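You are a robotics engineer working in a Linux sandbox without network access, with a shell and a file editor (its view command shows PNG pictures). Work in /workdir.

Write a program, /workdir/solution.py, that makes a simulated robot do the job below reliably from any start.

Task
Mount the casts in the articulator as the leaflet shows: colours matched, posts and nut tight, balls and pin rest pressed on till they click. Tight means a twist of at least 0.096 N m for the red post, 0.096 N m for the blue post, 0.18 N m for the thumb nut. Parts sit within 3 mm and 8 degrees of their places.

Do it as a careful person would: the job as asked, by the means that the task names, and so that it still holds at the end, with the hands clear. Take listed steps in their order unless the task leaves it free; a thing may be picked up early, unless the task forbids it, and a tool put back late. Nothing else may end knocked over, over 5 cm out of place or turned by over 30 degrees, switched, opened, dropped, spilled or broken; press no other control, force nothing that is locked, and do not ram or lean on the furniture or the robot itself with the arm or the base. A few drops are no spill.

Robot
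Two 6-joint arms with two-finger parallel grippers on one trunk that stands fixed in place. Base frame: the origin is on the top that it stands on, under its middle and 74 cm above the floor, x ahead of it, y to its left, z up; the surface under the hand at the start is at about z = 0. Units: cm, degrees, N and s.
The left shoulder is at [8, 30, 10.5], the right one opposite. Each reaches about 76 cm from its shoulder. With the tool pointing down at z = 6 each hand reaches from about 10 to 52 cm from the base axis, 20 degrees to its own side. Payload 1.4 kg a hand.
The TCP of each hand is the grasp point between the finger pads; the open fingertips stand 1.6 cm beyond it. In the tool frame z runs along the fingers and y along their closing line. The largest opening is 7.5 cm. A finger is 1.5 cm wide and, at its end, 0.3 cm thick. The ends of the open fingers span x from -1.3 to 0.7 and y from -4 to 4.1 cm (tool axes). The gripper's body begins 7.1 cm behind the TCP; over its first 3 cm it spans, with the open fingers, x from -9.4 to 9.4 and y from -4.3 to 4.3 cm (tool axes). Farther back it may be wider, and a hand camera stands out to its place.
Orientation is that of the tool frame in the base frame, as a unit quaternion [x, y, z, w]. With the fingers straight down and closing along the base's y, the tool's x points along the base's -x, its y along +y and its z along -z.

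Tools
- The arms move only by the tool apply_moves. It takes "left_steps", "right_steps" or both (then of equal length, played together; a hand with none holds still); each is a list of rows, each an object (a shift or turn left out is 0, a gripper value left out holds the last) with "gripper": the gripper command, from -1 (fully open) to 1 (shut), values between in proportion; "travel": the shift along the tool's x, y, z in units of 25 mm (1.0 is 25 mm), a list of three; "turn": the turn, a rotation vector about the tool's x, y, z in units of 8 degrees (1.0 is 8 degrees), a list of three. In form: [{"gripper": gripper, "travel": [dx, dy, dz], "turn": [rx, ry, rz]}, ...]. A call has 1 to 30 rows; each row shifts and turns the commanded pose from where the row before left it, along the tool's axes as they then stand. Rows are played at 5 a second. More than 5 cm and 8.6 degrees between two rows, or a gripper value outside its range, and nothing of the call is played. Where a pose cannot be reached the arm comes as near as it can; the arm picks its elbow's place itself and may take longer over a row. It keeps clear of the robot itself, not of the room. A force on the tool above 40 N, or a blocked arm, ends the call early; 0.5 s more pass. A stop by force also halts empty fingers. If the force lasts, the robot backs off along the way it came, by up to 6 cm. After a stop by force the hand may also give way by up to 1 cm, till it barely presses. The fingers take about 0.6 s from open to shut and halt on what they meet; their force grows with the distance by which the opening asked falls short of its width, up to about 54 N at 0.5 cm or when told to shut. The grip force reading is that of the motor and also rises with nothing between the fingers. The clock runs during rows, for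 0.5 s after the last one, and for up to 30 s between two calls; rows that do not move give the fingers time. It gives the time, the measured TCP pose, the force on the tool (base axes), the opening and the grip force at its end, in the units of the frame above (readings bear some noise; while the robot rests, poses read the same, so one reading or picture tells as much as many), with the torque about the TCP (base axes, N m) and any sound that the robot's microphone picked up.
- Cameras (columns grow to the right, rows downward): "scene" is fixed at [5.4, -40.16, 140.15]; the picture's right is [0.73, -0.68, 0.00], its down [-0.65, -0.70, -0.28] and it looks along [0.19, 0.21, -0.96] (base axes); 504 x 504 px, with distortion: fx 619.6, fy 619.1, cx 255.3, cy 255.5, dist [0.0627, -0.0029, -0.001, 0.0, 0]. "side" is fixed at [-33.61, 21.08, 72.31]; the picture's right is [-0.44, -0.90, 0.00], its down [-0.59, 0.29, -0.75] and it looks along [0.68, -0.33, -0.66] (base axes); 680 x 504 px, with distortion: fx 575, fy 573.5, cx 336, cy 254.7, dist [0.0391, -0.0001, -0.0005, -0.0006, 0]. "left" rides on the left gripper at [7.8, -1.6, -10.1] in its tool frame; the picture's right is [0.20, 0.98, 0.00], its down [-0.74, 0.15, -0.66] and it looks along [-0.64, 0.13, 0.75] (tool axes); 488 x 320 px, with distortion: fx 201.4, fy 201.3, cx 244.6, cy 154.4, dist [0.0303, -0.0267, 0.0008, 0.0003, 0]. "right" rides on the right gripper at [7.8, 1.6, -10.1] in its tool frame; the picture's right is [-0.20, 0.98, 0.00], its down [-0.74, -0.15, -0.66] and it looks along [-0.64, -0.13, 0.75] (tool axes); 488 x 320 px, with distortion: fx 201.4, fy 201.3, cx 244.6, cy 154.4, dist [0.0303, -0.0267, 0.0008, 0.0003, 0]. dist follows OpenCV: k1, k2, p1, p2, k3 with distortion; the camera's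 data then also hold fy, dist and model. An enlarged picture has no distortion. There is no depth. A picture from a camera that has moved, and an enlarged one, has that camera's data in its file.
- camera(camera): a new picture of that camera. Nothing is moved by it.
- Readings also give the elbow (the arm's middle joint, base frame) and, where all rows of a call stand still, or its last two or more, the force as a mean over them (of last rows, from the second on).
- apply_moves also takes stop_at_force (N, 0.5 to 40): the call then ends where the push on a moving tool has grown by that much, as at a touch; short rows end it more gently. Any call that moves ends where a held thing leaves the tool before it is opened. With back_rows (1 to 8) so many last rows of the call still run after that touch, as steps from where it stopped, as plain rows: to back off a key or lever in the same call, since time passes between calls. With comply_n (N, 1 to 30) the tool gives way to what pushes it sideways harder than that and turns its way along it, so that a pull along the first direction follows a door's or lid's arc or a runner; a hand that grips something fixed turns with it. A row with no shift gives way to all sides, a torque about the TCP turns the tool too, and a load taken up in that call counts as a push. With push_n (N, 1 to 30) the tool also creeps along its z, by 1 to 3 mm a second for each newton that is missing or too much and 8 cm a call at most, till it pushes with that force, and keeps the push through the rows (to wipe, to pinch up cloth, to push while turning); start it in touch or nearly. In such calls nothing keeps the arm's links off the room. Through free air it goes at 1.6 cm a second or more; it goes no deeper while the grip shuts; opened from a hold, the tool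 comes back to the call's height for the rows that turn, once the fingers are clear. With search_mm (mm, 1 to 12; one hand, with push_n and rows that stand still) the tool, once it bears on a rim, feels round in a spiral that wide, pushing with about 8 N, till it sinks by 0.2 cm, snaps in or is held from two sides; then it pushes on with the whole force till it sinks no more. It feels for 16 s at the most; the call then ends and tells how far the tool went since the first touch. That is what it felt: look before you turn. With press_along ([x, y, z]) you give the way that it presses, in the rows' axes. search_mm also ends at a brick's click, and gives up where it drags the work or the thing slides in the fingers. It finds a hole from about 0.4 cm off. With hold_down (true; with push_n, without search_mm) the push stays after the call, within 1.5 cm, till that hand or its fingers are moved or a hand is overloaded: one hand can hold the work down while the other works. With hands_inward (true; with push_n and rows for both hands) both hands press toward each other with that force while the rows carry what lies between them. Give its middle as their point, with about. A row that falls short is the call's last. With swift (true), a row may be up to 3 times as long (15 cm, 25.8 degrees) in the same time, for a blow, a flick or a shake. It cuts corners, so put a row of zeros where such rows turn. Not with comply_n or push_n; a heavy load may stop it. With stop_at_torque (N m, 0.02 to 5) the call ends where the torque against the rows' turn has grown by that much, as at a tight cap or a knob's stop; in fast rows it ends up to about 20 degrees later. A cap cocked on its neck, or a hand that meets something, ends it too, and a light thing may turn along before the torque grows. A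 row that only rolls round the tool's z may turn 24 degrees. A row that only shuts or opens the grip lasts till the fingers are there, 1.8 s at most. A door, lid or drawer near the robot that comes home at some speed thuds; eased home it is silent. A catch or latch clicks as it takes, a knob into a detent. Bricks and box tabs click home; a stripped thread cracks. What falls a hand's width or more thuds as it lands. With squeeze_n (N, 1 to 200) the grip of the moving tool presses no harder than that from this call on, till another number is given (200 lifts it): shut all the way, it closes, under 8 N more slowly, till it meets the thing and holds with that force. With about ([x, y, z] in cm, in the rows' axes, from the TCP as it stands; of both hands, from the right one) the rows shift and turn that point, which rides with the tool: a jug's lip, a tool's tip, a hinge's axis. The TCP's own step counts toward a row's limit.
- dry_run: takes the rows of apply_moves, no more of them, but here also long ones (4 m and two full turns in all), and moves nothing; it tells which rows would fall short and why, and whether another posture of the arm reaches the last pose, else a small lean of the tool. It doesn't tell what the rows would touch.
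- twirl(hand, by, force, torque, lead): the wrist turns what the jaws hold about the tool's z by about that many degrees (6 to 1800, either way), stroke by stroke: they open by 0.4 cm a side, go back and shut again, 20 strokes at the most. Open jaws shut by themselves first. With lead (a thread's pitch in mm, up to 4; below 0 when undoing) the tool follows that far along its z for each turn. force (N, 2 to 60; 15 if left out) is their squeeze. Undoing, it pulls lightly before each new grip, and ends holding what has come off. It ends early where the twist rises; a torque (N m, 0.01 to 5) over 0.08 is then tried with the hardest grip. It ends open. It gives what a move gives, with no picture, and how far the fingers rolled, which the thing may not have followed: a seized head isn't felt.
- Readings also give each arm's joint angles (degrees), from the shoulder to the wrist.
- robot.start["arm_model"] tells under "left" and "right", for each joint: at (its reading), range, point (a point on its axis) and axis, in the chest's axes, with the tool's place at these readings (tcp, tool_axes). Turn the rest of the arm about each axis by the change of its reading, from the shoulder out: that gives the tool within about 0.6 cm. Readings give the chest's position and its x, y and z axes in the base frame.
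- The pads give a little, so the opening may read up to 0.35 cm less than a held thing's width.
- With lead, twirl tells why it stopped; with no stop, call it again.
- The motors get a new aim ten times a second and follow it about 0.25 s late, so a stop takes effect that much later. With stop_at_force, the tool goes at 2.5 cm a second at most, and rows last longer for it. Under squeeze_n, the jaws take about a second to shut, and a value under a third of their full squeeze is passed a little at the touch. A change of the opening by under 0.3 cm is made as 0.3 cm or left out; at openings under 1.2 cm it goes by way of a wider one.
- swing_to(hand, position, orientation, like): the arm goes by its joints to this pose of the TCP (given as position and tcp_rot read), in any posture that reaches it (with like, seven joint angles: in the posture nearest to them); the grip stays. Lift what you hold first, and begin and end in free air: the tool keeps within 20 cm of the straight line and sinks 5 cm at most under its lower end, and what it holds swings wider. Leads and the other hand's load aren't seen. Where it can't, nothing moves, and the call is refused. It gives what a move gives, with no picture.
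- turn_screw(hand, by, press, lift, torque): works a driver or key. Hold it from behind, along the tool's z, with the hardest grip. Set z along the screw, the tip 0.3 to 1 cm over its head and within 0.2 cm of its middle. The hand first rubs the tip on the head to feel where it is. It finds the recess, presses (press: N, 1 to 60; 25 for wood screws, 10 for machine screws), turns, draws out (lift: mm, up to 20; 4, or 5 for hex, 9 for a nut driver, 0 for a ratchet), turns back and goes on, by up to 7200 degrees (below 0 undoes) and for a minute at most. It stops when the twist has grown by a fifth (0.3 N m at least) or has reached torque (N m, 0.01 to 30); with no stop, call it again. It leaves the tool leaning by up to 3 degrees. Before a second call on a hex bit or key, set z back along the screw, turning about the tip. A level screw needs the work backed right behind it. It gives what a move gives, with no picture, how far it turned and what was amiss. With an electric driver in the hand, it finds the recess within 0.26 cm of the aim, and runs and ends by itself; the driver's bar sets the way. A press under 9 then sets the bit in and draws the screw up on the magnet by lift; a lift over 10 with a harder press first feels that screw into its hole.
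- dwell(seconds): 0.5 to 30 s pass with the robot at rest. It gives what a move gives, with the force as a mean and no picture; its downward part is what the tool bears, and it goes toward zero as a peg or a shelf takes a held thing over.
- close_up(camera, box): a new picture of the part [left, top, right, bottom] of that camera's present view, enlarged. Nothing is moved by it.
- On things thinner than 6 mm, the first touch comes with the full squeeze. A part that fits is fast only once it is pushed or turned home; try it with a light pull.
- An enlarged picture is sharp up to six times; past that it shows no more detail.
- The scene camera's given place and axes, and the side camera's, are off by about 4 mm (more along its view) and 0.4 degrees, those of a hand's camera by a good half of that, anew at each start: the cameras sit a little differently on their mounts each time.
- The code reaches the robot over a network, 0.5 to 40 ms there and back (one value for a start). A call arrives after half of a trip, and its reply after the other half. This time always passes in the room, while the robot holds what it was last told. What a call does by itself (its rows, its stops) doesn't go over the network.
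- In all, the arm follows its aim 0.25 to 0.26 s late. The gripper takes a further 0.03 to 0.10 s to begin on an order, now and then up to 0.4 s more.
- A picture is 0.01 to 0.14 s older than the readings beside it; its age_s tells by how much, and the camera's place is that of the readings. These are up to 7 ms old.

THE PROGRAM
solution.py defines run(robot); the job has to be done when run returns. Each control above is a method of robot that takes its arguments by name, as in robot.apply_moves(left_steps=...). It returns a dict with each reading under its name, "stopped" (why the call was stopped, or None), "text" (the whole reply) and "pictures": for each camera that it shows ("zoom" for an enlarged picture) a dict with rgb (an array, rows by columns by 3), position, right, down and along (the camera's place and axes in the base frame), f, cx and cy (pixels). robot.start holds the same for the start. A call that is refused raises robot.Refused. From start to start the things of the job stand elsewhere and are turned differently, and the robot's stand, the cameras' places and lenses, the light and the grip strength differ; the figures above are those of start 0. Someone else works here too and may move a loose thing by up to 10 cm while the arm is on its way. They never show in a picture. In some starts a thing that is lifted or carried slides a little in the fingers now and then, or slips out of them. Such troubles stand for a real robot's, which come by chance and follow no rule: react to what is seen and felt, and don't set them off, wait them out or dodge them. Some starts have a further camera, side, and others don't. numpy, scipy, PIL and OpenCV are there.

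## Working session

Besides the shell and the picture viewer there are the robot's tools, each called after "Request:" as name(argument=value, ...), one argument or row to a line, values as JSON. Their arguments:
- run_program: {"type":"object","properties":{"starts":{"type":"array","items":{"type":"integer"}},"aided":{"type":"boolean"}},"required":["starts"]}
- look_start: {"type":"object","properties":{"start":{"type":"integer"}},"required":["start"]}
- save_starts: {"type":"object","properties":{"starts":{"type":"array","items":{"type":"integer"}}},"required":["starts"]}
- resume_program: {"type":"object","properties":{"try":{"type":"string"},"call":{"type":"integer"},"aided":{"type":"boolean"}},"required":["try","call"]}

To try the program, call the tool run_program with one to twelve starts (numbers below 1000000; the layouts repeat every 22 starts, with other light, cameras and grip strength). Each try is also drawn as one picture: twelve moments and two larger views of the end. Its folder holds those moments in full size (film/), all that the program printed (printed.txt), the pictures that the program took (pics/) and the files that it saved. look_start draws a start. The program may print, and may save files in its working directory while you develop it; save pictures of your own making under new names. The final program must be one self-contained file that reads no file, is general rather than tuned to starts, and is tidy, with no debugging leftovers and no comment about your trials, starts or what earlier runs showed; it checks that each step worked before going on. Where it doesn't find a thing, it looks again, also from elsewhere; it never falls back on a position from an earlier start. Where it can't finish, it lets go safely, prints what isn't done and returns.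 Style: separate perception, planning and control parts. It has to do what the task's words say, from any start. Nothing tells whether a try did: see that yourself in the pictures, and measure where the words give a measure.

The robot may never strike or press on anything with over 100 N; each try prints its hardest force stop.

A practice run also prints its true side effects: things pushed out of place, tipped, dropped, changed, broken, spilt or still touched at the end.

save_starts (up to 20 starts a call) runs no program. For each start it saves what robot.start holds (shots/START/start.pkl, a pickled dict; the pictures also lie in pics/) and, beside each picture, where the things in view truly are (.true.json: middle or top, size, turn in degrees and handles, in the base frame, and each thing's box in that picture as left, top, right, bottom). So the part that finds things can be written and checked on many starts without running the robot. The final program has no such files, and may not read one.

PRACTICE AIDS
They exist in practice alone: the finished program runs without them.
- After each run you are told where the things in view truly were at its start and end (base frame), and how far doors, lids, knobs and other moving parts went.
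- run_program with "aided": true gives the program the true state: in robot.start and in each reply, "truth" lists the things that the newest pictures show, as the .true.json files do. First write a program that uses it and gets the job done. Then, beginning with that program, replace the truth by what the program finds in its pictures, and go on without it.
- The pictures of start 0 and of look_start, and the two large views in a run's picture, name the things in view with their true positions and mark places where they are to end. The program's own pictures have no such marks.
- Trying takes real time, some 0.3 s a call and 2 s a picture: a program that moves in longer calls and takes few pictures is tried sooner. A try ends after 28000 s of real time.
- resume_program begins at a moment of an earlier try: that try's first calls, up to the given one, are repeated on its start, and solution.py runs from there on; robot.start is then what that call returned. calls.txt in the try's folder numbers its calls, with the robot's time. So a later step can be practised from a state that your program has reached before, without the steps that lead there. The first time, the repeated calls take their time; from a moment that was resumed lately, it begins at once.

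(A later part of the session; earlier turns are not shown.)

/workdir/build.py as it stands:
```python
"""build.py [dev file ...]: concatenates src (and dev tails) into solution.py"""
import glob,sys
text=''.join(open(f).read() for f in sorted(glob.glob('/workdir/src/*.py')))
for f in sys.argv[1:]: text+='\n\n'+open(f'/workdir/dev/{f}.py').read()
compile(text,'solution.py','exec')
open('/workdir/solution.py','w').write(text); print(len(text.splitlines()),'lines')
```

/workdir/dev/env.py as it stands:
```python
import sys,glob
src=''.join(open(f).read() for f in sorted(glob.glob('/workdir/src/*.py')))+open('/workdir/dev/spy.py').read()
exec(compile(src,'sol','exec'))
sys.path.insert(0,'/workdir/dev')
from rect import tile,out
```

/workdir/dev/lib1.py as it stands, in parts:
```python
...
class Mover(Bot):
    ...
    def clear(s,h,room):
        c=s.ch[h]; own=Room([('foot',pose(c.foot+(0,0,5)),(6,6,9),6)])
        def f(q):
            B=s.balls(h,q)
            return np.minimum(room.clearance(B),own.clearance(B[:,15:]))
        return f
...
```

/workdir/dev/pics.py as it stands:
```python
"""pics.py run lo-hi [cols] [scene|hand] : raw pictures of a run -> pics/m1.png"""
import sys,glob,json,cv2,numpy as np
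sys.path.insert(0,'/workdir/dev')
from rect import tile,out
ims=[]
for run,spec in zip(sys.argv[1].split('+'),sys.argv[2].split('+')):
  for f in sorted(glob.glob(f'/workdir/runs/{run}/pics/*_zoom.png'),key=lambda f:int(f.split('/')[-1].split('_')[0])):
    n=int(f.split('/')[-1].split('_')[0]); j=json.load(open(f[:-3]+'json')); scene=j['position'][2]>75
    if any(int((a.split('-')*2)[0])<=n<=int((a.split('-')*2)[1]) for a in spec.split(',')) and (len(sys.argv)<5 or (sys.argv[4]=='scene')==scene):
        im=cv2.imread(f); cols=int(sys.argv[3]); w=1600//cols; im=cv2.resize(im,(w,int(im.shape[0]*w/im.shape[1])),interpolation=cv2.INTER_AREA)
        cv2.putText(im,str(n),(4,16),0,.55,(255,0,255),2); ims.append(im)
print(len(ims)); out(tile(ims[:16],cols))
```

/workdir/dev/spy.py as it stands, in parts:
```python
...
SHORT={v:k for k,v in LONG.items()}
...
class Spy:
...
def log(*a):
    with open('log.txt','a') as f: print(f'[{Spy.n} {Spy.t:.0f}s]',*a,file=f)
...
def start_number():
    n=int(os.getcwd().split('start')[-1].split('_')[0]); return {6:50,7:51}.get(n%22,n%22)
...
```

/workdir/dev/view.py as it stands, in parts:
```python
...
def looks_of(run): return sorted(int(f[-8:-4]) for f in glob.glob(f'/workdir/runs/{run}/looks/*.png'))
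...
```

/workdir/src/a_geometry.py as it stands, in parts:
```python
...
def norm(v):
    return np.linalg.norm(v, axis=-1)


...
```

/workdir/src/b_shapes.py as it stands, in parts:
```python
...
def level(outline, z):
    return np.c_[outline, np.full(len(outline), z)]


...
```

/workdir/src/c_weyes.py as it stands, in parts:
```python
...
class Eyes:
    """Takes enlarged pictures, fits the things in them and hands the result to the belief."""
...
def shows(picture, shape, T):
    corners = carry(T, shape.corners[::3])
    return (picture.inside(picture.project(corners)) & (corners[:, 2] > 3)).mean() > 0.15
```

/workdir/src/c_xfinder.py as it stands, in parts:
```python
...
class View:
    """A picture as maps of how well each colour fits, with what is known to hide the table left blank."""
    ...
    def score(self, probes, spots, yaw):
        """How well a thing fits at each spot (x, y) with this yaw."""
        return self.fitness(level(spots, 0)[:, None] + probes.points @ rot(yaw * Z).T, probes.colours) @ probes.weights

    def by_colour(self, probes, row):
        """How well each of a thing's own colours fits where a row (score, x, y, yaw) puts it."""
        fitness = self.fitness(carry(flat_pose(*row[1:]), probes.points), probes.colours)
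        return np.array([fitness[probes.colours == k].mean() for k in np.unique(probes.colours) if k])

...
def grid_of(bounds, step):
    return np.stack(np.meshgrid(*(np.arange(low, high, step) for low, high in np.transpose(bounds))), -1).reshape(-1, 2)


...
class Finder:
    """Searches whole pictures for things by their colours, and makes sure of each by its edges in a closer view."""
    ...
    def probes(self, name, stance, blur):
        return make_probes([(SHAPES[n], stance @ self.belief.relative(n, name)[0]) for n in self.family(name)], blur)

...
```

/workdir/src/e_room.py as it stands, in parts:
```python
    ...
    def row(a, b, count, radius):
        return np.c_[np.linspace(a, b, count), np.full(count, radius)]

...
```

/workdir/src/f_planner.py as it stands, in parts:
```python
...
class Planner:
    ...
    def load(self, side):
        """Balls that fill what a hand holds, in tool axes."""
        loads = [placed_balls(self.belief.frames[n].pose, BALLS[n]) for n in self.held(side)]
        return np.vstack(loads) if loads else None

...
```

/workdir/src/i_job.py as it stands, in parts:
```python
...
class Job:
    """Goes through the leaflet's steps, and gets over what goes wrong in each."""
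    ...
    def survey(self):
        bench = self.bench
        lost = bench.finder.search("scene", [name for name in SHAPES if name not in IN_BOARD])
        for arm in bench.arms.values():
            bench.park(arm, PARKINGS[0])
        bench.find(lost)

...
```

View /workdir/pics/m1.png

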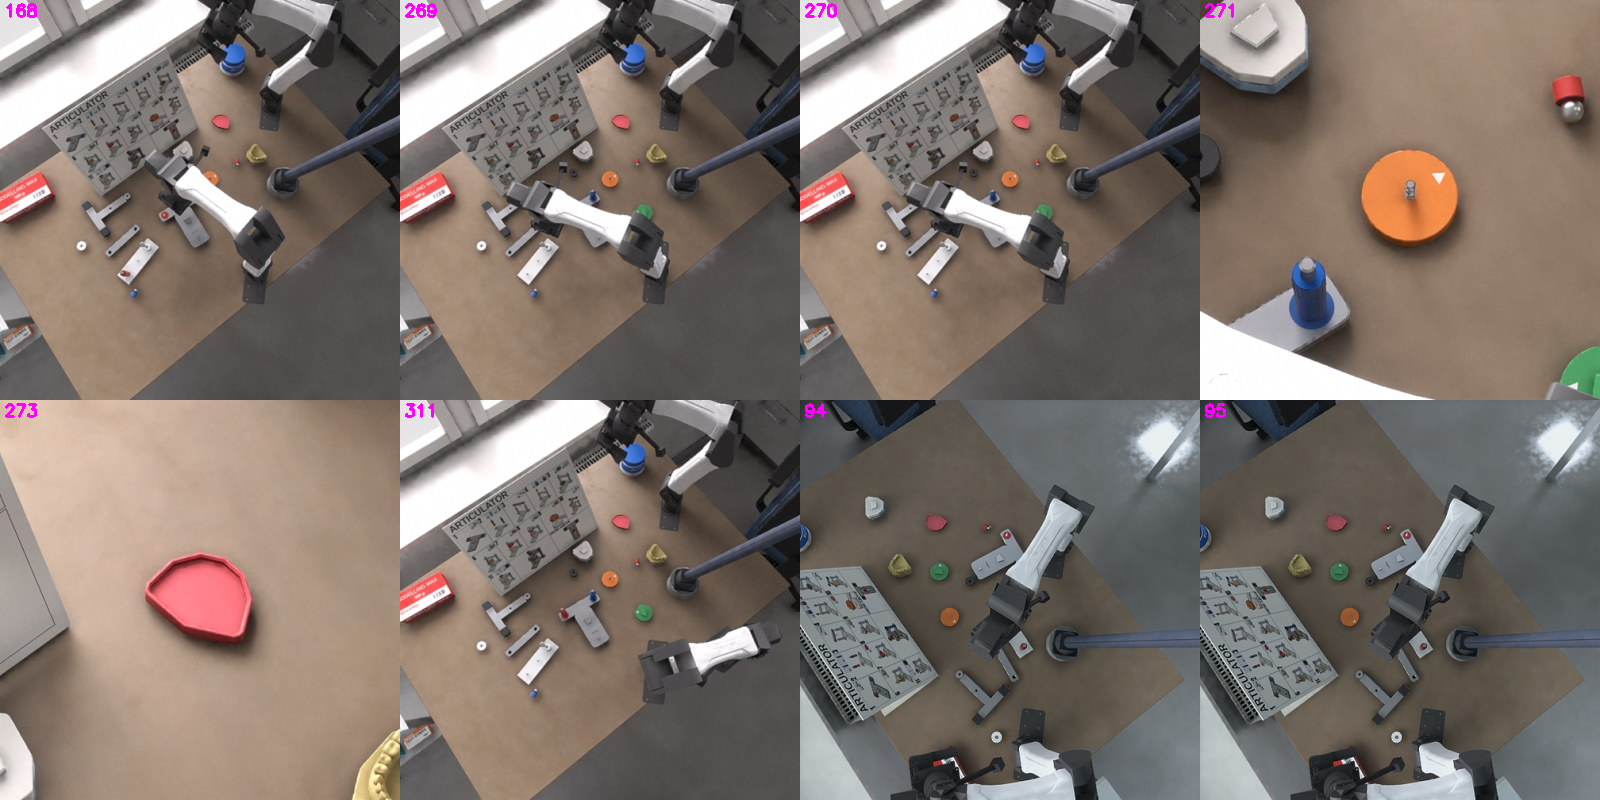

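```bash
cd /workdir && cat > dev/t35.py <<'EOF'
"""t35.py run name..: when things truly moved"""
from view import *
run=sys.argv[1]; last={}
for n in looks_of(run):
    t=pickle.load(open(f'/workdir/runs/{run}/looks/{n:04d}.pkl','rb'))['truth']
    for name in sys.argv[2:]:
        if name in t:
            v=(t[name]['centre'],t[name]['yaw'],t[name]['tilt'],t[name].get('foot_top_z'))
            if v!=last.get(name): print(n,name,v); last[name]=v
EOF
cd dev; python3 t35.py 038_start14 "upper cast" leaflet | head; python3 t35.py 038_start18 "blue post" board | tail -5; cd ..; grep -n "DONE\|take \|sweep" runs/038_start14/log.txt | head -8 | cut -c1-140; python3 dev/pics.py 038_start14+038_start18 1,35,36,187+109,110,111,117 4 scene
```

```text
36 upper cast ([34.5, -6.6, 2.2], -131.0, 0, [0.0, 4.3])
444 upper cast ([36.9, -5.1, 2.2], -165.0, 0, [0.0, 4.3])
639 upper cast ([37.3, -5.1, 2.2], -161.0, 0, [0.0, 4.3])
639 leaflet ([52.6, -9.7, 13.3], -134.0, 0, [0.0, 26.5])
646 upper cast ([37.9, -5.1, 2.2], -163.0, 0, [0.0, 4.3])
658 upper cast ([37.8, -5.3, 2.3], -162.0, 3, [-0.1, 4.7])
666 upper cast ([38.7, -4.0, 2.8], -140.0, 50, [-2.0, 7.6])
668 upper cast ([38.8, -3.8, 2.8], -137.0, 51, [-2.0, 7.6])
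28 blue post ([15.3, -1.2, 5.2], -49.0, 0, [0.8, 9.6])
38 board ([15.3, -1.2, 2.1], -49.0, 0, [0.0, 4.2])
73 blue post ([15.4, -1.1, 7.2], -48.0, 1, [2.8, 11.6])
24:[52 77s] ||take left blue post grip(tilt 0)
49:[81 107s]    sweep [left, grip(tilt 0), 3.46]
94:[139 235s] DONE blue post cpu 56 21:04
98:[140 235s] ||take left red post grip(tilt 0)
125:[175 265s]    sweep [left, grip(tilt 0), 3.46]
170:[231 395s] DONE red post cpu 64 21:08
181:[257 495s] ||take left beam grip(tilt 0)
200:[296 622s] ||take left beam grip(tilt 0)
8
```

View /workdir/pics/m1.png

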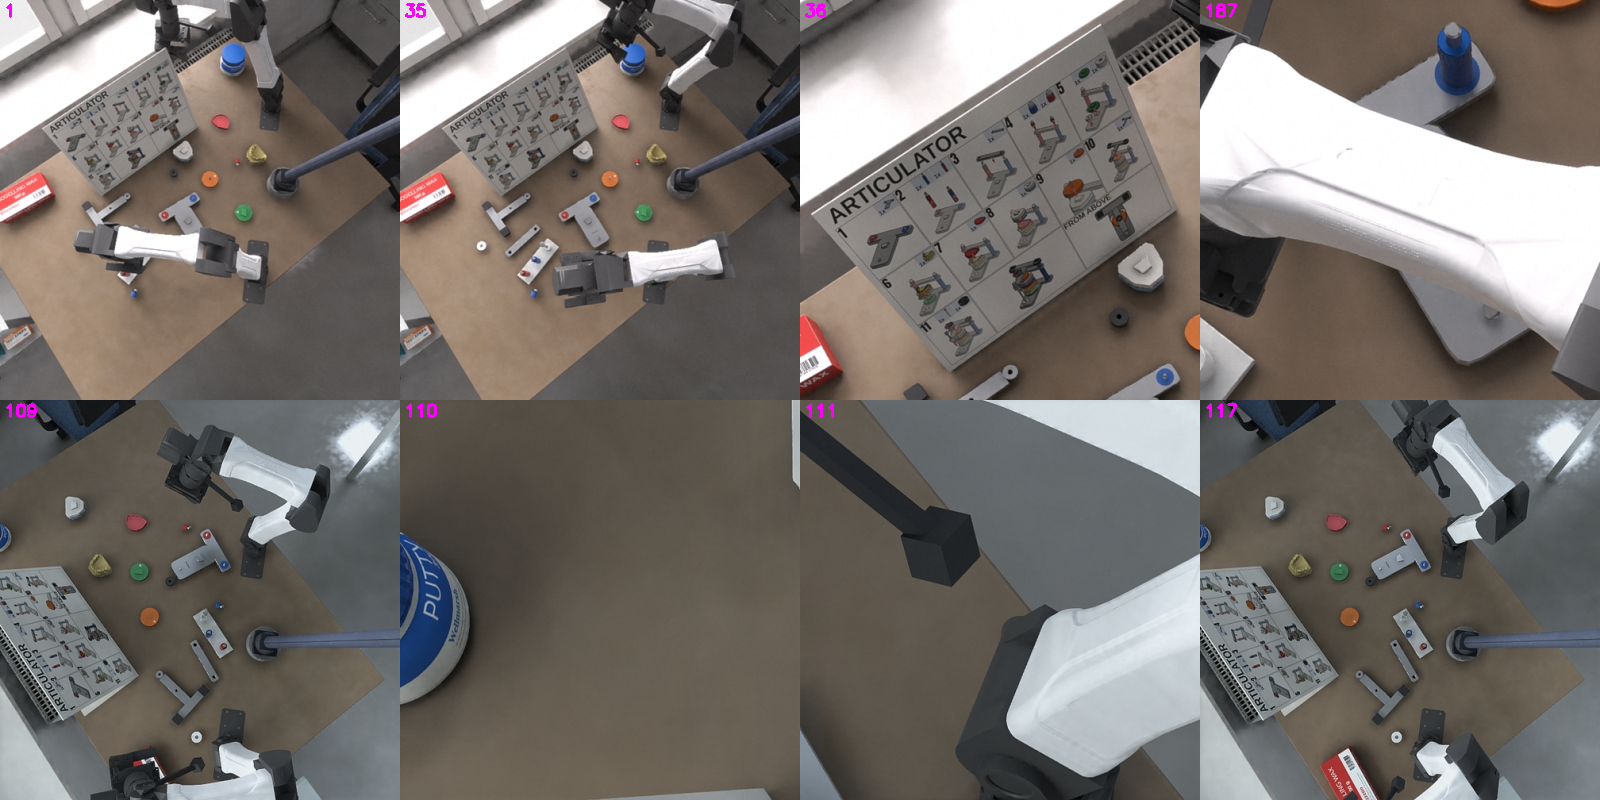

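```bash
cd /workdir; cat dev/x3.py dev/fake.py dev/t13.py; du -sh runs; df -h /workdir | tail -1
```

```text
def run(robot):
    robot=Spy(robot); J=Bench(robot); seed_from_truth(J,start_number()); D={'start':robot.start,'truth0':dict(Spy.truth)}
    def full(c):
        w,h=J.eyes.lenses[c].size; return robot.close_up(camera=c,box=[0,0,int(w),int(h)])['pictures']['zoom']
    D['first']=full('scene')
    for a in J.arms.values(): J.park(a)
    D['parked']=a.reading; D['over']=full('scene'); D['tiles']={}
    for i in range(6):
        for j in range(6):
            D['tiles'][i,j]=robot.close_up(camera='scene',box=[84*j,84*i,84*j+84,84*i+84])['pictures']['zoom']
    D['truth']=dict(Spy.truth); D['hand']=[]
    for side,s in(('left',1),('right',-1)):
        arm=J.arms[side]
        for tg in((20,0,0),(38,s*30,0)):
            q=J.planner.viewpoint(side,np.array(tg,float),0,18)
            if q is not None:
                try: J.go(arm,q); D['hand'].append((side,full(side),arm.reading))
                except Trouble as e: log(e)
        J.park(arm)
    pickle.dump(D,open('data.pkl','wb'))
from env import *
FAKES=[0,1,4,5,12,15,20]
def undist(p):
    K=np.array([[p['f'],0,p['cx']-.5],[0,p.get('fy',p['f']),p['cy']-.5],[0,0,1]]); K2=K.copy(); K2[1,1]=K2[0,0]
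    return dict(p,rgb=cv2.undistort(p['rgb'],K,np.array(p.get('dist',[0]*5),float),None,K2))
def crop(p,box,size):
    """emulated close_up of the pinhole picture p, whose f is `scale` times the lens's"""
    k=size[0]/(box[2]-box[0]); s=p.get('scale',1); q=k/s
    M=np.array([[q,0,(0.5*q-.5)-box[0]*k],[0,q,(0.5*q-.5)-box[1]*k]])
    src=p['rgb'] if q>.7 else cv2.GaussianBlur(p['rgb'],(0,0),.4/q)
    return dict(p,rgb=cv2.warpAffine(src,M,tuple(size),flags=cv2.INTER_LINEAR),f=p['f']*q,cx=p['cx']*q-box[0]*k,cy=p['cy']*q-box[1]*k)
class Fake:
    def __init__(s,n):
        s.D=D=pickle.load(open(f'/workdir/runs/028_start{n}/data.pkl','rb')); s.start=D['start']; s.n=n; s.shots=0
        o=D['over']; cache=f'/workdir/runs/028_start{n}/even.npy'
        if os.path.exists(cache):
            D.pop('tiles'); s.views={'scene':dict(o,rgb=np.load(cache),f=o['f']*6,cx=o['cx']*6,cy=o['cy']*6,scale=6)}; return
        big=np.zeros((3024,3024,3),np.uint8); f=o['f']*6; cx,cy=o['cx']*6,o['cy']*6
        for t in D.pop('tiles').values():
            k=f/t['f']; M=np.array([[k,0,cx-.5-k*(t['cx']-.5)],[0,k,cy-.5-k*(t['cy']-.5)]])
            assert np.allclose(t['along'],o['along'],atol=2e-3)
            x0,y0=max(int(M[0,2])-6,0),max(int(M[1,2])-6,0); M[:,2]-=(x0,y0); v=big[y0:y0+530,x0:x0+530]
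            w=cv2.warpAffine(t['rgb'],M,v.shape[1::-1],borderMode=cv2.BORDER_REPLICATE); m=cv2.warpAffine(np.ones((504,504),np.uint8),M,v.shape[1::-1],flags=cv2.INTER_NEAREST)>0
            ref=cv2.warpAffine(o['rgb'],np.array([[6,0,2.5-x0],[0,6,2.5-y0]],float),v.shape[1::-1],borderMode=cv2.BORDER_REPLICATE)
            g=np.median((ref[m].astype(np.float32)+2)/(w[m]+2.),0); w=(w*g).clip(0,255).astype(np.uint8)
            m|=v.sum(2)==0; v[m]=w[m]
        s.views={'scene':dict(o,rgb=big,f=f,cx=cx,cy=cy,scale=6)}; np.save(cache,big)
    def close_up(s,camera,box):
        s.shots+=1
        if camera=='scene' and box[2]-box[0]>503: return {'pictures':{'zoom':s.D['over']}}
        return {'pictures':{'zoom':crop(s.views[camera],box,s.start['pictures'][camera]['rgb'].shape[1::-1])}}
    def bench(s,reading=None):
        J=Bench(s); r=reading or s.D['parked']
        for k in SIDES: J.belief.follow(k,r)
        Spy.truth={}
        for f in glob.glob(f'/workdir/shots/{s.n}/pics/*.true.json'):
            for t in json.load(open(f))['things']: Spy.truth.setdefault(SHORT.get(t['name'],t['name']),t)
        Spy.truth.update(s.D['truth']); return J
from fake import *
A=[]
_fit=Eyes.fit
def fit(s,pic,cam,names):
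    f=_fit(s,pic,cam,names); fr=sys._getframe(1).f_locals; n=names[0]; row=fr['row']; tr=Spy.truth.get(n)
    T=s.belief.pose(cam+' camera')@f[n].pose; y=np.arctan2(T[1,2],T[0,2]) if lies(T) and n!='leaflet' else yaw_of(T)
    ok='?' if tr is None or n=='leaflet' else 'F' if norm(row[1:3]-tr['centre'][:2])>3 else 'T' if (abs(wrap((y-tr['yaw']*DEG)*(1+(n=='beam'))))<.3 and lies(T)==(tr['tilt']>45)) or (n in ROUND_PARTS and tr['tilt']<45) else 'y'
    A.append((n,ok,row[0],np.average([f[k].match for k in names],weights=[f[k].length+1e-6 for k in names]),fr['fitness'].min(),L)); return f
Eyes.fit=fit
for L in [int(a) for a in sys.argv[1:]] or FAKES:
    r=Fake(L); J=r.bench(); t=time.process_time()
    names=[n for n in SHAPES if n not in IN_BOARD]
    lost=J.finder.search('scene',names); row=[]
    for n in J.belief.known(SHAPES):
        if n not in Spy.truth or n=='leaflet': continue
        T=J.belief.pose(n); tr=Spy.truth[n]; d=point(T,SHAPES[n].centre)[:2]-tr['centre'][:2]
        if n=='base': d0=d
        dy=wrap((np.arctan2(T[1,2],T[0,2]) if lies(T) else yaw_of(T))-tr['yaw']*DEG)/DEG
        if n in ROUND_PARTS and not lies(T): dy=0
        if n=='beam': dy=(dy+90)%180-90
        if norm(d-d0)>.6 or abs(dy)>5: row.append(n+' %.1f,%.1f,%.0f'%(*d,dy))
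    print(L,'lost',[(n,np.round(Spy.truth[n]['centre'][:2]).tolist() if n in Spy.truth else None) for n in lost],'%.0fs %d shots'%(time.process_time()-t,r.shots),'cam',step_of(inverse(J.eyes.lenses['scene'].read_pose)@J.belief.pose('scene camera'))/U6,'OFF',row,'gone',J.finder.gone([n for n in J.belief.known(SHAPES) if n not in IN_BOARD]),flush=True)
for n in SHAPES:
    rows=sorted([a for a in A if a[0]==n],key=lambda a:(a[1],-a[2]-a[3]))
    if rows: print('%12s'%n,' '.join(f'{a[1]}{a[2]*100:.0f}/{a[3]*100:.0f}/{a[4]*100:.0f}' for k,a in enumerate(rows) if a[1] in 'T?' or sum(b[1]==a[1] for b in rows[:k])<4))
18G	runs
/dev/vda        252G   20G   62G  24% /
```

```bash
cd /workdir && cat src/c_vision.py
```

```text
# ======================================================================================
# Perception: fitting shapes to pictures
# ======================================================================================


class Picture:
    """A picture without distortion, and the pose that the robot gives for its camera."""

    def __init__(self, data):
        self.rgb = np.ascontiguousarray(data["rgb"], np.float32)
        self.size = np.array(self.rgb.shape[1::-1])
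        self.focal, self.centre = data["f"], np.array([data["cx"], data["cy"]]) - 0.5
        self.read_pose = camera_pose(data)
        self._gradients = {}

    def project(self, points):
        return self.focal * points[..., :2] / np.maximum(points[..., 2:], 0.5) + self.centre

    def inside(self, pixels, border=3):
        return ((pixels > border) & (pixels < self.size - 1 - border)).all(-1)

    def gradients(self, blur):
        """The colour gradients along columns and rows, and the brightness, at one blur."""
        if blur not in self._gradients:
            soft = cv2.GaussianBlur(self.rgb, (0, 0), blur)
            slopes = [cv2.Sobel(soft, cv2.CV_32F, dx, 1 - dx, scale=1 / 8) for dx in (1, 0)]
            self._gradients[blur] = *slopes, cv2.GaussianBlur(self.rgb.mean(2), (0, 0), 2 * blur) + 25
        return self._gradients[blur]


def camera_pose(data):
    return pose(data["position"], rot(rotvec(np.array([data["right"], data["down"], data["along"]]).T)))


def sample(image, pixels):
    grid = np.ascontiguousarray(pixels, np.float32).reshape(pixels.shape[0], -1, 2)
    return cv2.remap(image, grid, None, cv2.INTER_LINEAR, borderMode=cv2.BORDER_REPLICATE).reshape(
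        pixels.shape[:-1] + image.shape[2:])


@dataclass
class Outline:
    """The edge points of a shape that a picture should show."""
    points: np.ndarray
    pixels: np.ndarray
    normals: np.ndarray
    weights: np.ndarray
    rim: np.ndarray
    swell: np.ndarray


def visible_outline(picture, shape, T, others=()):
    """The outline of a shape at pose T in the camera's frame; others (shape, pose) may hide it."""
    eye = inverse(T)[:3, 3]
    points, tangents, lengths, outward, rim = shape.outline(eye)
    placed = carry(T, points)
    pixels = picture.project(placed)
    shown = np.flatnonzero(picture.inside(pixels) & (placed[:, 2] > 2))
    for other, P in [(shape, T), *others]:
        probes = carry(inverse(P) @ T, points[shown] + 0.04 * outward[shown])
        its_eye, free = inverse(P)[:3, 3], np.ones(len(shown), bool)
        if (norm(np.cross(unit(probes - its_eye), other.centre - its_eye)) < other.radius).any():
            for solid in other.solids:
                free &= ~solid.blocks(its_eye, probes)
        shown = shown[free]
    along = (picture.project(placed[shown] + 0.01 * tangents[shown] @ T[:3, :3].T) - pixels[shown]) / 0.01
    normals = unit(along)[:, ::-1] * (1, -1)
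    outside = picture.project(placed[shown] + 0.01 * outward[shown] @ T[:3, :3].T) - pixels[shown]
    swell = (outside * normals).sum(1) / 0.01
    return Outline(points[shown], pixels[shown], normals, lengths[shown] * norm(along), rim[shown], swell)


def edge_candidates(picture, outline, reach, blur, count=4):
    """The strongest edges near each outline point: their offsets along its normal, and strengths."""
    gx, gy, brightness = picture.gradients(blur)
    step = max(0.5, blur / 2)
    offsets = np.arange(-np.ceil(reach / step) - 1, np.ceil(reach / step) + 2) * step
    n = outline.normals[:, None]
    t = n[..., ::-1] * (1, -1)
    places = outline.pixels[:, None] + offsets[:, None] * n
    dx, dy = (sum(sample(g, places + s * t) for s in (-1.5, 0, 1.5)) / 3 for g in (gx, gy))
    across, along = (norm(dx * v[..., :1] + dy * v[..., 1:]) for v in (n, t))
    left, middle, right = across[:, :-2], across[:, 1:-1], across[:, 2:]
    peak = (middle > left) & (middle >= right) & picture.inside(places[:, 1:-1], 1)
    contrast = np.maximum(across - 1.5 * along, 0)[:, 1:-1] * blur / sample(brightness, places[:, 1:-1])
    strength = np.where(peak, contrast ** 2 / (contrast ** 2 + 0.04 ** 2), 0)
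    exact = offsets[1:-1] + step * np.clip((right - left) / (2 * (2 * middle - left - right) + 1e-9), -0.5, 0.5)
    best = np.argsort(-strength * np.exp(-0.5 * (exact / reach) ** 2), 1)[:, :count]
    return np.take_along_axis(exact, best, 1), np.take_along_axis(strength, best, 1)


def edge_misses(picture, outline, candidates, T, width):
    """For the shape at pose T: each outline point's way to its edge, and the trust in that."""
    offsets, strengths = candidates
    moved = ((picture.project(carry(T, outline.points)) - outline.pixels) * outline.normals).sum(1)
    misses = offsets - moved[:, None]
    likely = strengths * np.exp(-0.5 * (misses / width) ** 2)
    total = likely.sum(1)
    return (likely * misses).sum(1) / (total + 1e-9), total / (total + 0.25)


def pixel_slopes(picture, points, normals, T):
    """How far points of a shape move along these directions of the picture with a step of T."""
    placed = carry(T, points)
    pull = picture.focal / placed[:, 2:] * np.c_[normals, -(normals * placed[:, :2]).sum(1) / placed[:, 2]] @ T[:3, :3]
    return np.c_[pull, np.cross(points, pull)]


def best_shift(picture, outlines, covariance):
    """The shift in the picture that lays outlines best on its edges, given the shift's covariance."""
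    pixels, normals, weights = (np.concatenate([getattr(o, k) for o in outlines]) for k in ("pixels", "normals", "weights"))
    gx, gy, brightness = picture.gradients(1.5)
    doubled = np.stack([(gx * gx - gy * gy).sum(2), 2 * (gx * gy).sum(2)], -1)
    doubled /= (norm(doubled) + (0.03 * brightness) ** 2)[..., None]
    reach = int(np.clip(3.5 * np.sqrt(covariance.diagonal().max()), 4, 160))
    field_ = cv2.GaussianBlur(doubled.astype(np.float32), (0, 0), np.clip(reach / 25, 1, 3))
    stamp = np.zeros_like(field_)
    columns, rows = np.round(pixels).astype(int).clip(0, picture.size - 1).T
    np.add.at(stamp, (rows, columns), weights[:, None] * np.c_[normals[:, 0] ** 2 - normals[:, 1] ** 2, 2 * normals.prod(1)])
    score = cv2.matchTemplate(cv2.copyMakeBorder(field_, *[reach] * 4, cv2.BORDER_CONSTANT), stamp, cv2.TM_CCORR)
    shifts = np.stack(np.meshgrid(*[np.arange(-reach, reach + 1.0)] * 2), -1)
    unlikely = (shifts @ np.linalg.inv(covariance + 4 * np.eye(2)) * shifts).sum(-1)
    return shifts.reshape(-1, 2)[(score / score.max() - 0.02 * unlikely).argmax()]


SWELL = 0.04


@dataclass
class Fit:
    """A shape's pose in the camera's frame, and what the picture alone says about a step from it."""
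    pose: np.ndarray
    information: np.ndarray
    gradient: np.ndarray
    match: float
    length: float

    @property
    def good(self):
        return self.match > 0.45 and self.length > 2


def first_guess(picture, outlines, poses, covariance, groups, scale):
    """Steps that shift each group of outlines in turn onto the picture's edges."""
    steps = np.zeros(len(covariance))
    for group in groups:
        group = [k for k in group if len(outlines[k].points) > 5]
        slope, total = np.zeros((2, len(steps))), sum(outlines[k].weights.sum() for k in group)
        for k in group:
            middle = np.tile(outlines[k].points.mean(0), (2, 1))
            slope[:, 6 * k:6 * k + 6] = pixel_slopes(picture, middle, np.eye(2), poses[k]) * outlines[k].weights.sum() / total
        doubt = slope @ covariance @ slope.T
        if np.sqrt(doubt.trace()) > 0.12 * scale:
            moved = [(outlines[k], poses[k] @ nudge(steps[6 * k:6 * k + 6])) for k in group]
            shift = best_shift(picture, [replace(o, pixels=picture.project(carry(T, o.points))) for o, T in moved], doubt)
            gain = covariance @ slope.T @ np.linalg.inv(doubt + (0.04 * scale) ** 2 * np.eye(2))
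            steps, covariance = steps + gain @ shift, covariance - gain @ slope @ covariance
    return steps


def fit_shapes(picture, shapes, poses, covariance, others=(), groups=(), start=None):
    """Fit shapes whose expected poses in the camera's frame have this joint covariance.

    Others (shape, pose) only hide them. The search sets out from the steps in start, and first
    shifts each group of shapes as a whole. A shape may look thicker or thinner by about SWELL,
    so its thickness says little about its distance.
    """
    count = len(shapes)
    steps = np.zeros((count, 6)) if start is None else start.reshape(count, 6).copy()

    def placed():
        return [T @ nudge(s) for T, s in zip(poses, steps)]

    def outlines():
        now = list(zip(shapes, placed()))
        return [visible_outline(picture, *now[k], now[:k] + now[k + 1:] + list(others)) for k in range(count)]

    def evidence(seen, found, width):
        information, gradient, trusts = np.zeros((count, 6, 6)), np.zeros((count, 6)), [np.zeros(0)] * count
        for k, (outline, candidates, T) in enumerate(zip(seen, found, placed())):
            if candidates is not None:
                miss, trusts[k] = edge_misses(picture, outline, candidates, T, width)
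                slope = np.c_[pixel_slopes(picture, outline.points, outline.normals, T), outline.swell]
                weighted = slope.T * trusts[k] * outline.weights / (25 * width ** 2)
                full, pull = weighted @ slope, weighted @ miss
                share = full[:6, 6] / (full[6, 6] + SWELL ** -2)
                information[k], gradient[k] = full[:6, :6] - np.outer(share, full[6, :6]), pull[:6] - share * pull[6]
        return information, gradient, trusts

    scale = picture.focal / np.mean([max(point(T, s.centre)[2], 5) for s, T in zip(shapes, poses)])
    if groups:
        steps += first_guess(picture, outlines(), placed(), covariance, groups, scale).reshape(count, 6)
    fine = float(np.clip(0.025 * scale, 0.7, 1.2))
    for width in (np.array([0.16, 0.09, 0.05, 0]) * scale).clip(fine):
        seen = outlines()
        blur = 1.0 if width < 3.5 else 1.5
        found = [edge_candidates(picture, o, 3 * width, blur) if len(o.points) else None for o in seen]
        for _ in range(5):
            information, gradient, _ = evidence(seen, found, width)
            information = block_diag(*information)
            pulled = gradient.ravel() + information @ steps.ravel()
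            steps = (covariance @ np.linalg.solve(np.eye(6 * count) + information @ covariance, pulled)).reshape(-1, 6)
    fits = []
    for outline, T, information, gradient, trust in zip(seen, placed(), *evidence(seen, found, fine)):
        weights = outline.weights * np.where(outline.rim, 1, 0.5)
        match = float(trust @ weights / (weights.sum() + 1e-9) / 0.8)
        fits.append(Fit(T, information, gradient, match, outline.weights.sum() / scale))
    return fits
```

```bash
cd /workdir && cat > dev/trf.py <<'EOF'
def _tpos(name):
    t=Spy.truth.get(name); return None if t is None else np.array(t['centre'][:2])
_search=Finder.search; _confirm=Finder.confirm; _efit=Eyes.fit; NOTE=[]
def efit(s,pic,cam,names):
    f=_efit(s,pic,cam,names); fr=sys._getframe(1)
    if fr.f_code.co_name=='confirm': NOTE.append('row %.2f m%.2f l%.0f'%(fr.f_locals['row'][0],f[names[0]].match,f[names[0]].length))
    return f
Eyes.fit=efit
_sus=View.suspects
def sus(s,probes,spots,yaws):
    r=_sus(s,probes,spots,yaws); fr=sys._getframe(1)
    if fr.f_code.co_name=='confirm': NOTE.append('best %.2f'%(r[0,0] if len(r) else 0)+(str(s.by_colour(probes,r[0])) if len(r) else ''))
    elif fr.f_code.co_name=='search' and len(fr.f_locals['names'])<4:
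        p=_tpos(fr.f_locals['name'])
        if p is not None:
            g=grid_of([p-1.5,p+1.5],.3); sc=max(s.score(probes,g,y).max() for y in yaws)
            log('      at truth',fr.f_locals['name'],'shows %.2f score %.2f'%(s.shows(level(p[None],0)+probes.points).mean(),sc),'top',r[0] if len(r) else None)
    return r
View.suspects=sus
def confirm(s,camera,name,stance,row,table):
    NOTE.clear(); r=_confirm(s,camera,name,stance,row,table); p=_tpos(name); d=-1 if p is None else norm(row[1:3]-p)
    if r!=(d<3) and d>=0 or os.environ.get('ALL'): log('      confirm',camera,name,'%s off %.1f score %.2f'%('FALSE' if r else 'MISSED',d,row[0]),NOTE)
    return r
Finder.confirm=confirm
EOF
cat > dev/x6.py <<'EOF'
def run(robot):
    job=Job(Spy(robot))
    for f in __import__('glob').glob(f'/workdir/shots/{start_number()}/pics/*.true.json'):
        for t in json.load(open(f))['things']: Spy.truth.setdefault(SHORT.get(t['name'],t['name']),t)
    try: job.survey()
    except Trouble as e: print(e)
EOF
python3 build.py spy tr trf x6
```

```text
3060 lines
```

Request:
run_program(
  starts=[13,17],
  aided=true,
)

```text
start 13: the program ran to its end; ended at 161 s after 155 calls; force stops 0; side effects: none; picture: runs/039_start13/film.png
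truly, at the start (base frame, cm): articulator base middle [37.9, 17.5, 1.4], turned -93.0 degrees; cross beam middle [29.1, 41.2, 0.5], turned -70.0 degrees; green mounting plate middle [20.7, 25.1, 0.8], turned 165.0 degrees; lower cast middle [8.2, 11.2, 1.9], turned 87.0 degrees; wax bite middle [36.2, -24.5, 0.5], turned -169.0 degrees; upper cast middle [20.3, 14.5, 2.2], turned 128.0 degrees; orange mounting plate middle [29.7, -5.7, 1.5], turned -91.0 degrees; upper arm middle [46.2, 42.9, 0.8], turned -55.0 degrees; incisal pin middle [21.1, 32.8, 7.0], turned -86.0 degrees; red post middle [20.5, 43.0, 5.2], turned -86.0 degrees; red hinge ball middle [45.2, -13.4, 0.9], turned 17.0 degrees; blue post middle [20.9, 37.8, 5.2], turned -86.0 degrees; blue hinge ball middle [37.8, 58.4, 0.9], turned -95.0 degrees; pin rest middle [24.3, 57.6, 0.6], turned -166.0 degrees; thumb nut middle [14.5, -2.0, 0.8], turned -46.0 degrees; parts board middle [20.9, 37.8, 2.1], turned -86.0 degrees
truly, at the end (base frame, cm): articulator base middle [37.9, 17.5, 1.4], turned -93.0 degrees; cross beam middle [29.1, 41.2, 0.5], turned -70.0 degrees; green mounting plate middle [20.7, 25.1, 0.8], turned 165.0 degrees; lower cast middle [8.2, 11.2, 1.9], turned 87.0 degrees; wax bite middle [36.2, -24.5, 0.5], turned -169.0 degrees; upper cast middle [20.3, 14.5, 2.2], turned 128.0 degrees; orange mounting plate middle [29.7, -5.7, 1.5], turned -91.0 degrees; upper arm middle [46.2, 42.9, 0.8], turned -55.0 degrees; red post middle [20.5, 43.0, 5.2], turned -86.0 degrees; red hinge ball middle [45.2, -13.4, 0.9], turned 17.0 degrees; blue post middle [20.9, 37.8, 5.2], turned -86.0 degrees; blue hinge ball middle [37.8, 58.4, 0.9], turned -95.0 degrees; pin rest middle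 [24.3, 57.6, 0.6], turned -166.0 degrees; thumb nut middle [14.5, -2.0, 0.8], turned -46.0 degrees; parts board middle [20.9, 37.8, 2.1], turned -86.0 degrees
not found: green plate

start 17: the program ran to its end; ended at 149 s after 141 calls; force stops 0; side effects: none; picture: runs/039_start17/film.png
truly, at the start (base frame, cm): articulator base middle [32.6, 17.6, 1.4], turned -78.0 degrees; cross beam middle [31.6, 41.1, 0.5], turned -87.0 degrees; green mounting plate middle [22.3, 1.1, 0.8], turned 71.0 degrees; lower cast middle [10.6, -0.8, 1.9], turned -104.0 degrees; wax bite middle [23.8, -26.9, 0.5], turned -133.0 degrees; upper cast middle [44.1, -28.5, 2.2], turned -70.0 degrees; orange mounting plate middle [37.8, 1.2, 1.5], turned -92.0 degrees; upper arm middle [43.9, 40.7, 0.8], turned -6.0 degrees; incisal pin middle [23.0, 32.1, 7.0], turned -104.0 degrees; red post middle [25.5, 42.0, 5.2], turned -104.0 degrees; red hinge ball middle [32.1, -6.9, 0.9], turned 163.0 degrees; blue post middle [24.3, 37.0, 5.2], turned -104.0 degrees; blue hinge ball middle [44.1, 55.3, 0.9], turned 127.0 degrees; pin rest middle [18.3, 25.5, 0.6], turned 111.0 degrees; thumb nut middle [16.7, 10.4, 0.8], turned -158.0 degrees; parts board middle [24.3, 37.0, 2.1], turned -104.0 degrees
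truly, at the end (base frame, cm): articulator base middle [32.6, 17.6, 1.4], turned -78.0 degrees; cross beam middle [31.6, 41.1, 0.5], turned -87.0 degrees; green mounting plate middle [22.3, 1.1, 0.8], turned 71.0 degrees; lower cast middle [10.6, -0.8, 1.9], turned -104.0 degrees; wax bite middle [23.8, -26.9, 0.5], turned -133.0 degrees; upper cast middle [44.1, -28.5, 2.2], turned -70.0 degrees; orange mounting plate middle [37.8, 1.2, 1.5], turned -92.0 degrees; upper arm middle [43.9, 40.7, 0.8], turned -6.0 degrees; incisal pin middle [23.0, 32.1, 7.0], turned -104.0 degrees; red post middle [25.5, 42.0, 5.2], turned -104.0 degrees; red hinge ball middle [32.1, -6.9, 0.9], turned 163.0 degrees; blue post middle [24.3, 37.0, 5.2], turned -104.0 degrees; blue hinge ball middle [44.1, 55.3, 0.9], turned 127.0 degrees; pin rest middle [18.3, 25.5, 0.6], turned 111.0 degrees; thumb nut middle [16.7, 10.4, 0.8], turned -158.0 degrees; parts board middle [24.3, 37.0, 2.1], turned -104.0 degrees
not found: pin rest
```

```bash
cd /workdir && for s in 13 17; do grep -v "look \|cal \|fingers\|calibrate\|surprise" runs/039_start$s/log.txt | cut -c1-190 | head -42; echo; done
```

```text
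[0 0s] survey
[17 0s]       confirm scene green plate MISSED off 0.6 score 0.85 ['best 0.75[0.4  0.92]']
[23 0s]    search scene 16 lost ['green plate', 'upper arm', 'leaflet']
[27 34s] |find [green plate, upper arm, leaflet]
[29 34s]       at truth upper arm shows 0.65 score 0.65 top [  0.69  66.83 -49.85   2.74]
[32 34s]       at truth green plate shows 0.09 score 0.78 top [ 0.79 21.15 24.65  3.33]
[33 34s]       confirm scene green plate MISSED off 0.6 score 0.79 ['best 0.70[0.4 0.8]']
[35 34s]    search scene 3 lost ['green plate', 'upper arm']
[36 34s]       at truth upper arm shows 0.65 score 0.63 top [ 0.7  74.43 37.53  5.68]
[39 34s]       at truth green plate shows 0.07 score 0.78 top [ 0.79 21.15 24.65  3.33]
[40 34s]       confirm scene green plate MISSED off 0.6 score 0.79 ['best 0.70[0.4 0.8]']
[42 34s]    search scene 2 lost ['green plate', 'upper arm']
[45 52s]       at truth upper arm shows 0.62 score 0.69 top [ 0.71 74.43 37.53  5.68]
[48 52s]       at truth green plate shows 0.00 score 0.71 top [ 0.71 22.71 23.61  3.33]
[49 52s]       confirm scene green plate MISSED off 2.5 score 0.71 ['best 0.65[0.4  0.63]']
[51 52s]    search scene 2 lost ['green plate', 'upper arm']
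[53 59s]       at truth upper arm shows 1.00 score 0.76 top [ 0.72 46.89 43.23  5.27]
[54 59s]       at truth green plate shows 0.00 score 0.66 top [ 0.71 29.96 -5.91  1.48]
[56 59s]       confirm scene green plate MISSED off 2.6 score 0.69 ['best 0.62[0.4  0.48]']
[57 59s]    search scene 2 lost ['green plate']
[60 69s]       at truth green plate shows 0.00 score 0.71 top [ 0.72 22.19 24.65  3.7 ]
[61 69s]       confirm scene green plate MISSED off 1.6 score 0.72 ['best 0.66[0.4  0.64]']
[63 69s]    search scene 1 lost ['green plate']
[75 87s]       at truth green plate shows 0.00 score 0.43 top [  0.73  42.91 -32.85   5.91]
[78 87s]    search left 1 lost ['green plate']
[80 90s]       at truth green plate shows 0.00 score 0.40 top [  0.71  54.3  -37.51   4.44]
[83 90s]    search left 1 lost ['green plate']
[85 94s]       at truth green plate shows 0.00 score 0.46 top [ 0.66 78.65 37.6   1.11]
[88 94s]    search left 1 lost ['green plate']
[90 99s]       at truth green plate shows 0.00 score 0.49 top [  0.73  28.4  -28.19   4.44]
[93 99s]    search left 1 lost ['green plate']
[95 104s]       at truth green plate shows 0.00 score 0.40 top [ 0.53 79.17 67.64  4.07]
[95 104s]    search left 1 lost ['green plate']
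[97 106s]       at truth green plate shows 0.00 score 0.40 top [ 0.72 82.28 69.2   2.59]
[100 106s]    search left 1 lost ['green plate']
[102 110s]       at truth green plate shows 0.00 score 0.40 top [ 0.68 88.49 69.72  2.59]
[105 110s]    search left 1 lost ['green plate']
[107 116s]       at truth green plate shows 0.00 score 0.40 top [  0.68  24.26 -40.1    2.96]
[110 116s]    search left 1 lost ['green plate']
[122 137s]       at truth green plate shows 0.00 score 0.66 top [ 0.73 40.32 26.72  3.7 ]
[125 137s]    search right 1 lost ['green plate']
[127 140s]       at truth green plate shows 0.00 score 0.49 top [ 0.63 44.98  4.97  0.37]

[0 0s] survey
[11 0s]       confirm scene upper cast FALSE off 43.7 score 0.71 ['best 0.73[0.4]', 'row 0.73 m0.26 l14', 'row 0.73 m0.55 l76', 'row 0.71 m0.45 l31', 'row 0.71 m0.21 l21']
[15 0s]       confirm scene pin rest MISSED off 0.7 score 0.72 ['best 0.63[0.4 0.4]']
[20 0s]    search scene 16 lost ['pin rest']
[24 41s] |find [pin rest]
[25 41s]       at truth pin rest shows 0.00 score 0.57 top [  0.69  -4.96 -28.16   5.5 ]
[28 41s]    search scene 1 lost ['pin rest']
[29 41s]       at truth pin rest shows 0.00 score 0.57 top [  0.69  -5.4  -25.52   1.96]
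[32 41s]    search scene 1 lost ['pin rest']
[35 47s]       at truth pin rest shows 0.00 score 0.40 top [  0.69  -5.4  -29.04   1.96]
[38 47s]    search scene 1 lost ['pin rest']
[40 52s]       at truth pin rest shows 0.31 score 0.76 top [ 0.75 18.8  25.52  1.96]
[41 52s]       confirm scene pin rest MISSED off 0.5 score 0.75 ['best 0.70[0.55 0.4 ]']
[42 52s]       confirm scene pin rest MISSED off 1.3 score 0.69 ['best 0.69[0.3 0.9]']
[43 52s]    search scene 1 lost ['pin rest']
[46 59s]       at truth pin rest shows 0.00 score 0.40 top [  0.69  -5.4  -29.48   4.71]
[49 59s]    search scene 1 lost ['pin rest']
[61 76s]       at truth pin rest shows 0.00 score 0.40 top [  0.69  58.84 -39.16   0.39]
[64 76s]    search left 1 lost ['pin rest']
[66 80s]       at truth pin rest shows 0.00 score 0.40 top [  0.69  53.56 -38.28   5.89]
[69 80s]    search left 1 lost ['pin rest']
[71 83s]       at truth pin rest shows 0.00 score 0.40 top [ 0.7  46.52 56.32  4.32]
[74 83s]    search left 1 lost ['pin rest']
[76 87s]       at truth pin rest shows 0.00 score 0.40 top [  0.69  13.08 -40.92   3.14]
[79 87s]    search left 1 lost ['pin rest']
[81 92s]       at truth pin rest shows 0.00 score 0.40 top [ 0.53 85.24 37.4   4.71]
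[81 92s]    search left 1 lost ['pin rest']
[83 94s]       at truth pin rest shows 0.00 score 0.40 top [ 0.69 85.68 27.72  2.75]
[86 94s]    search left 1 lost ['pin rest']
[88 98s]       at truth pin rest shows 0.00 score 0.40 top [ 0.69 81.28 61.16  4.71]
[91 98s]    search left 1 lost ['pin rest']
[103 119s]       at truth pin rest shows 0.20 score 0.59 top [ 0.69 34.64 28.16  1.96]
[106 119s]    search right 1 lost ['pin rest']
[108 122s]       at truth pin rest shows 0.00 score 0.40 top [  0.7   48.28 -33.     3.14]
[111 122s]    search right 1 lost ['pin rest']
[113 126s]       at truth pin rest shows 0.00 score 0.40 top [  0.7   48.72 -31.24   3.53]
[116 126s]    search right 1 lost ['pin rest']
[118 130s]       at truth pin rest shows 0.96 score 0.64 top [ 0.69 40.36 55.44  5.11]
[121 130s]    search right 1 lost ['pin rest']
[123 135s]       at truth pin rest shows 0.00 score 0.40 top [  0.67  86.56 -32.12   2.75]
[126 135s]    search right 1 lost ['pin rest']
[128 138s]       at truth pin rest shows 0.00 score 0.40 top [  0.68  83.48 -28.16   1.57]
```

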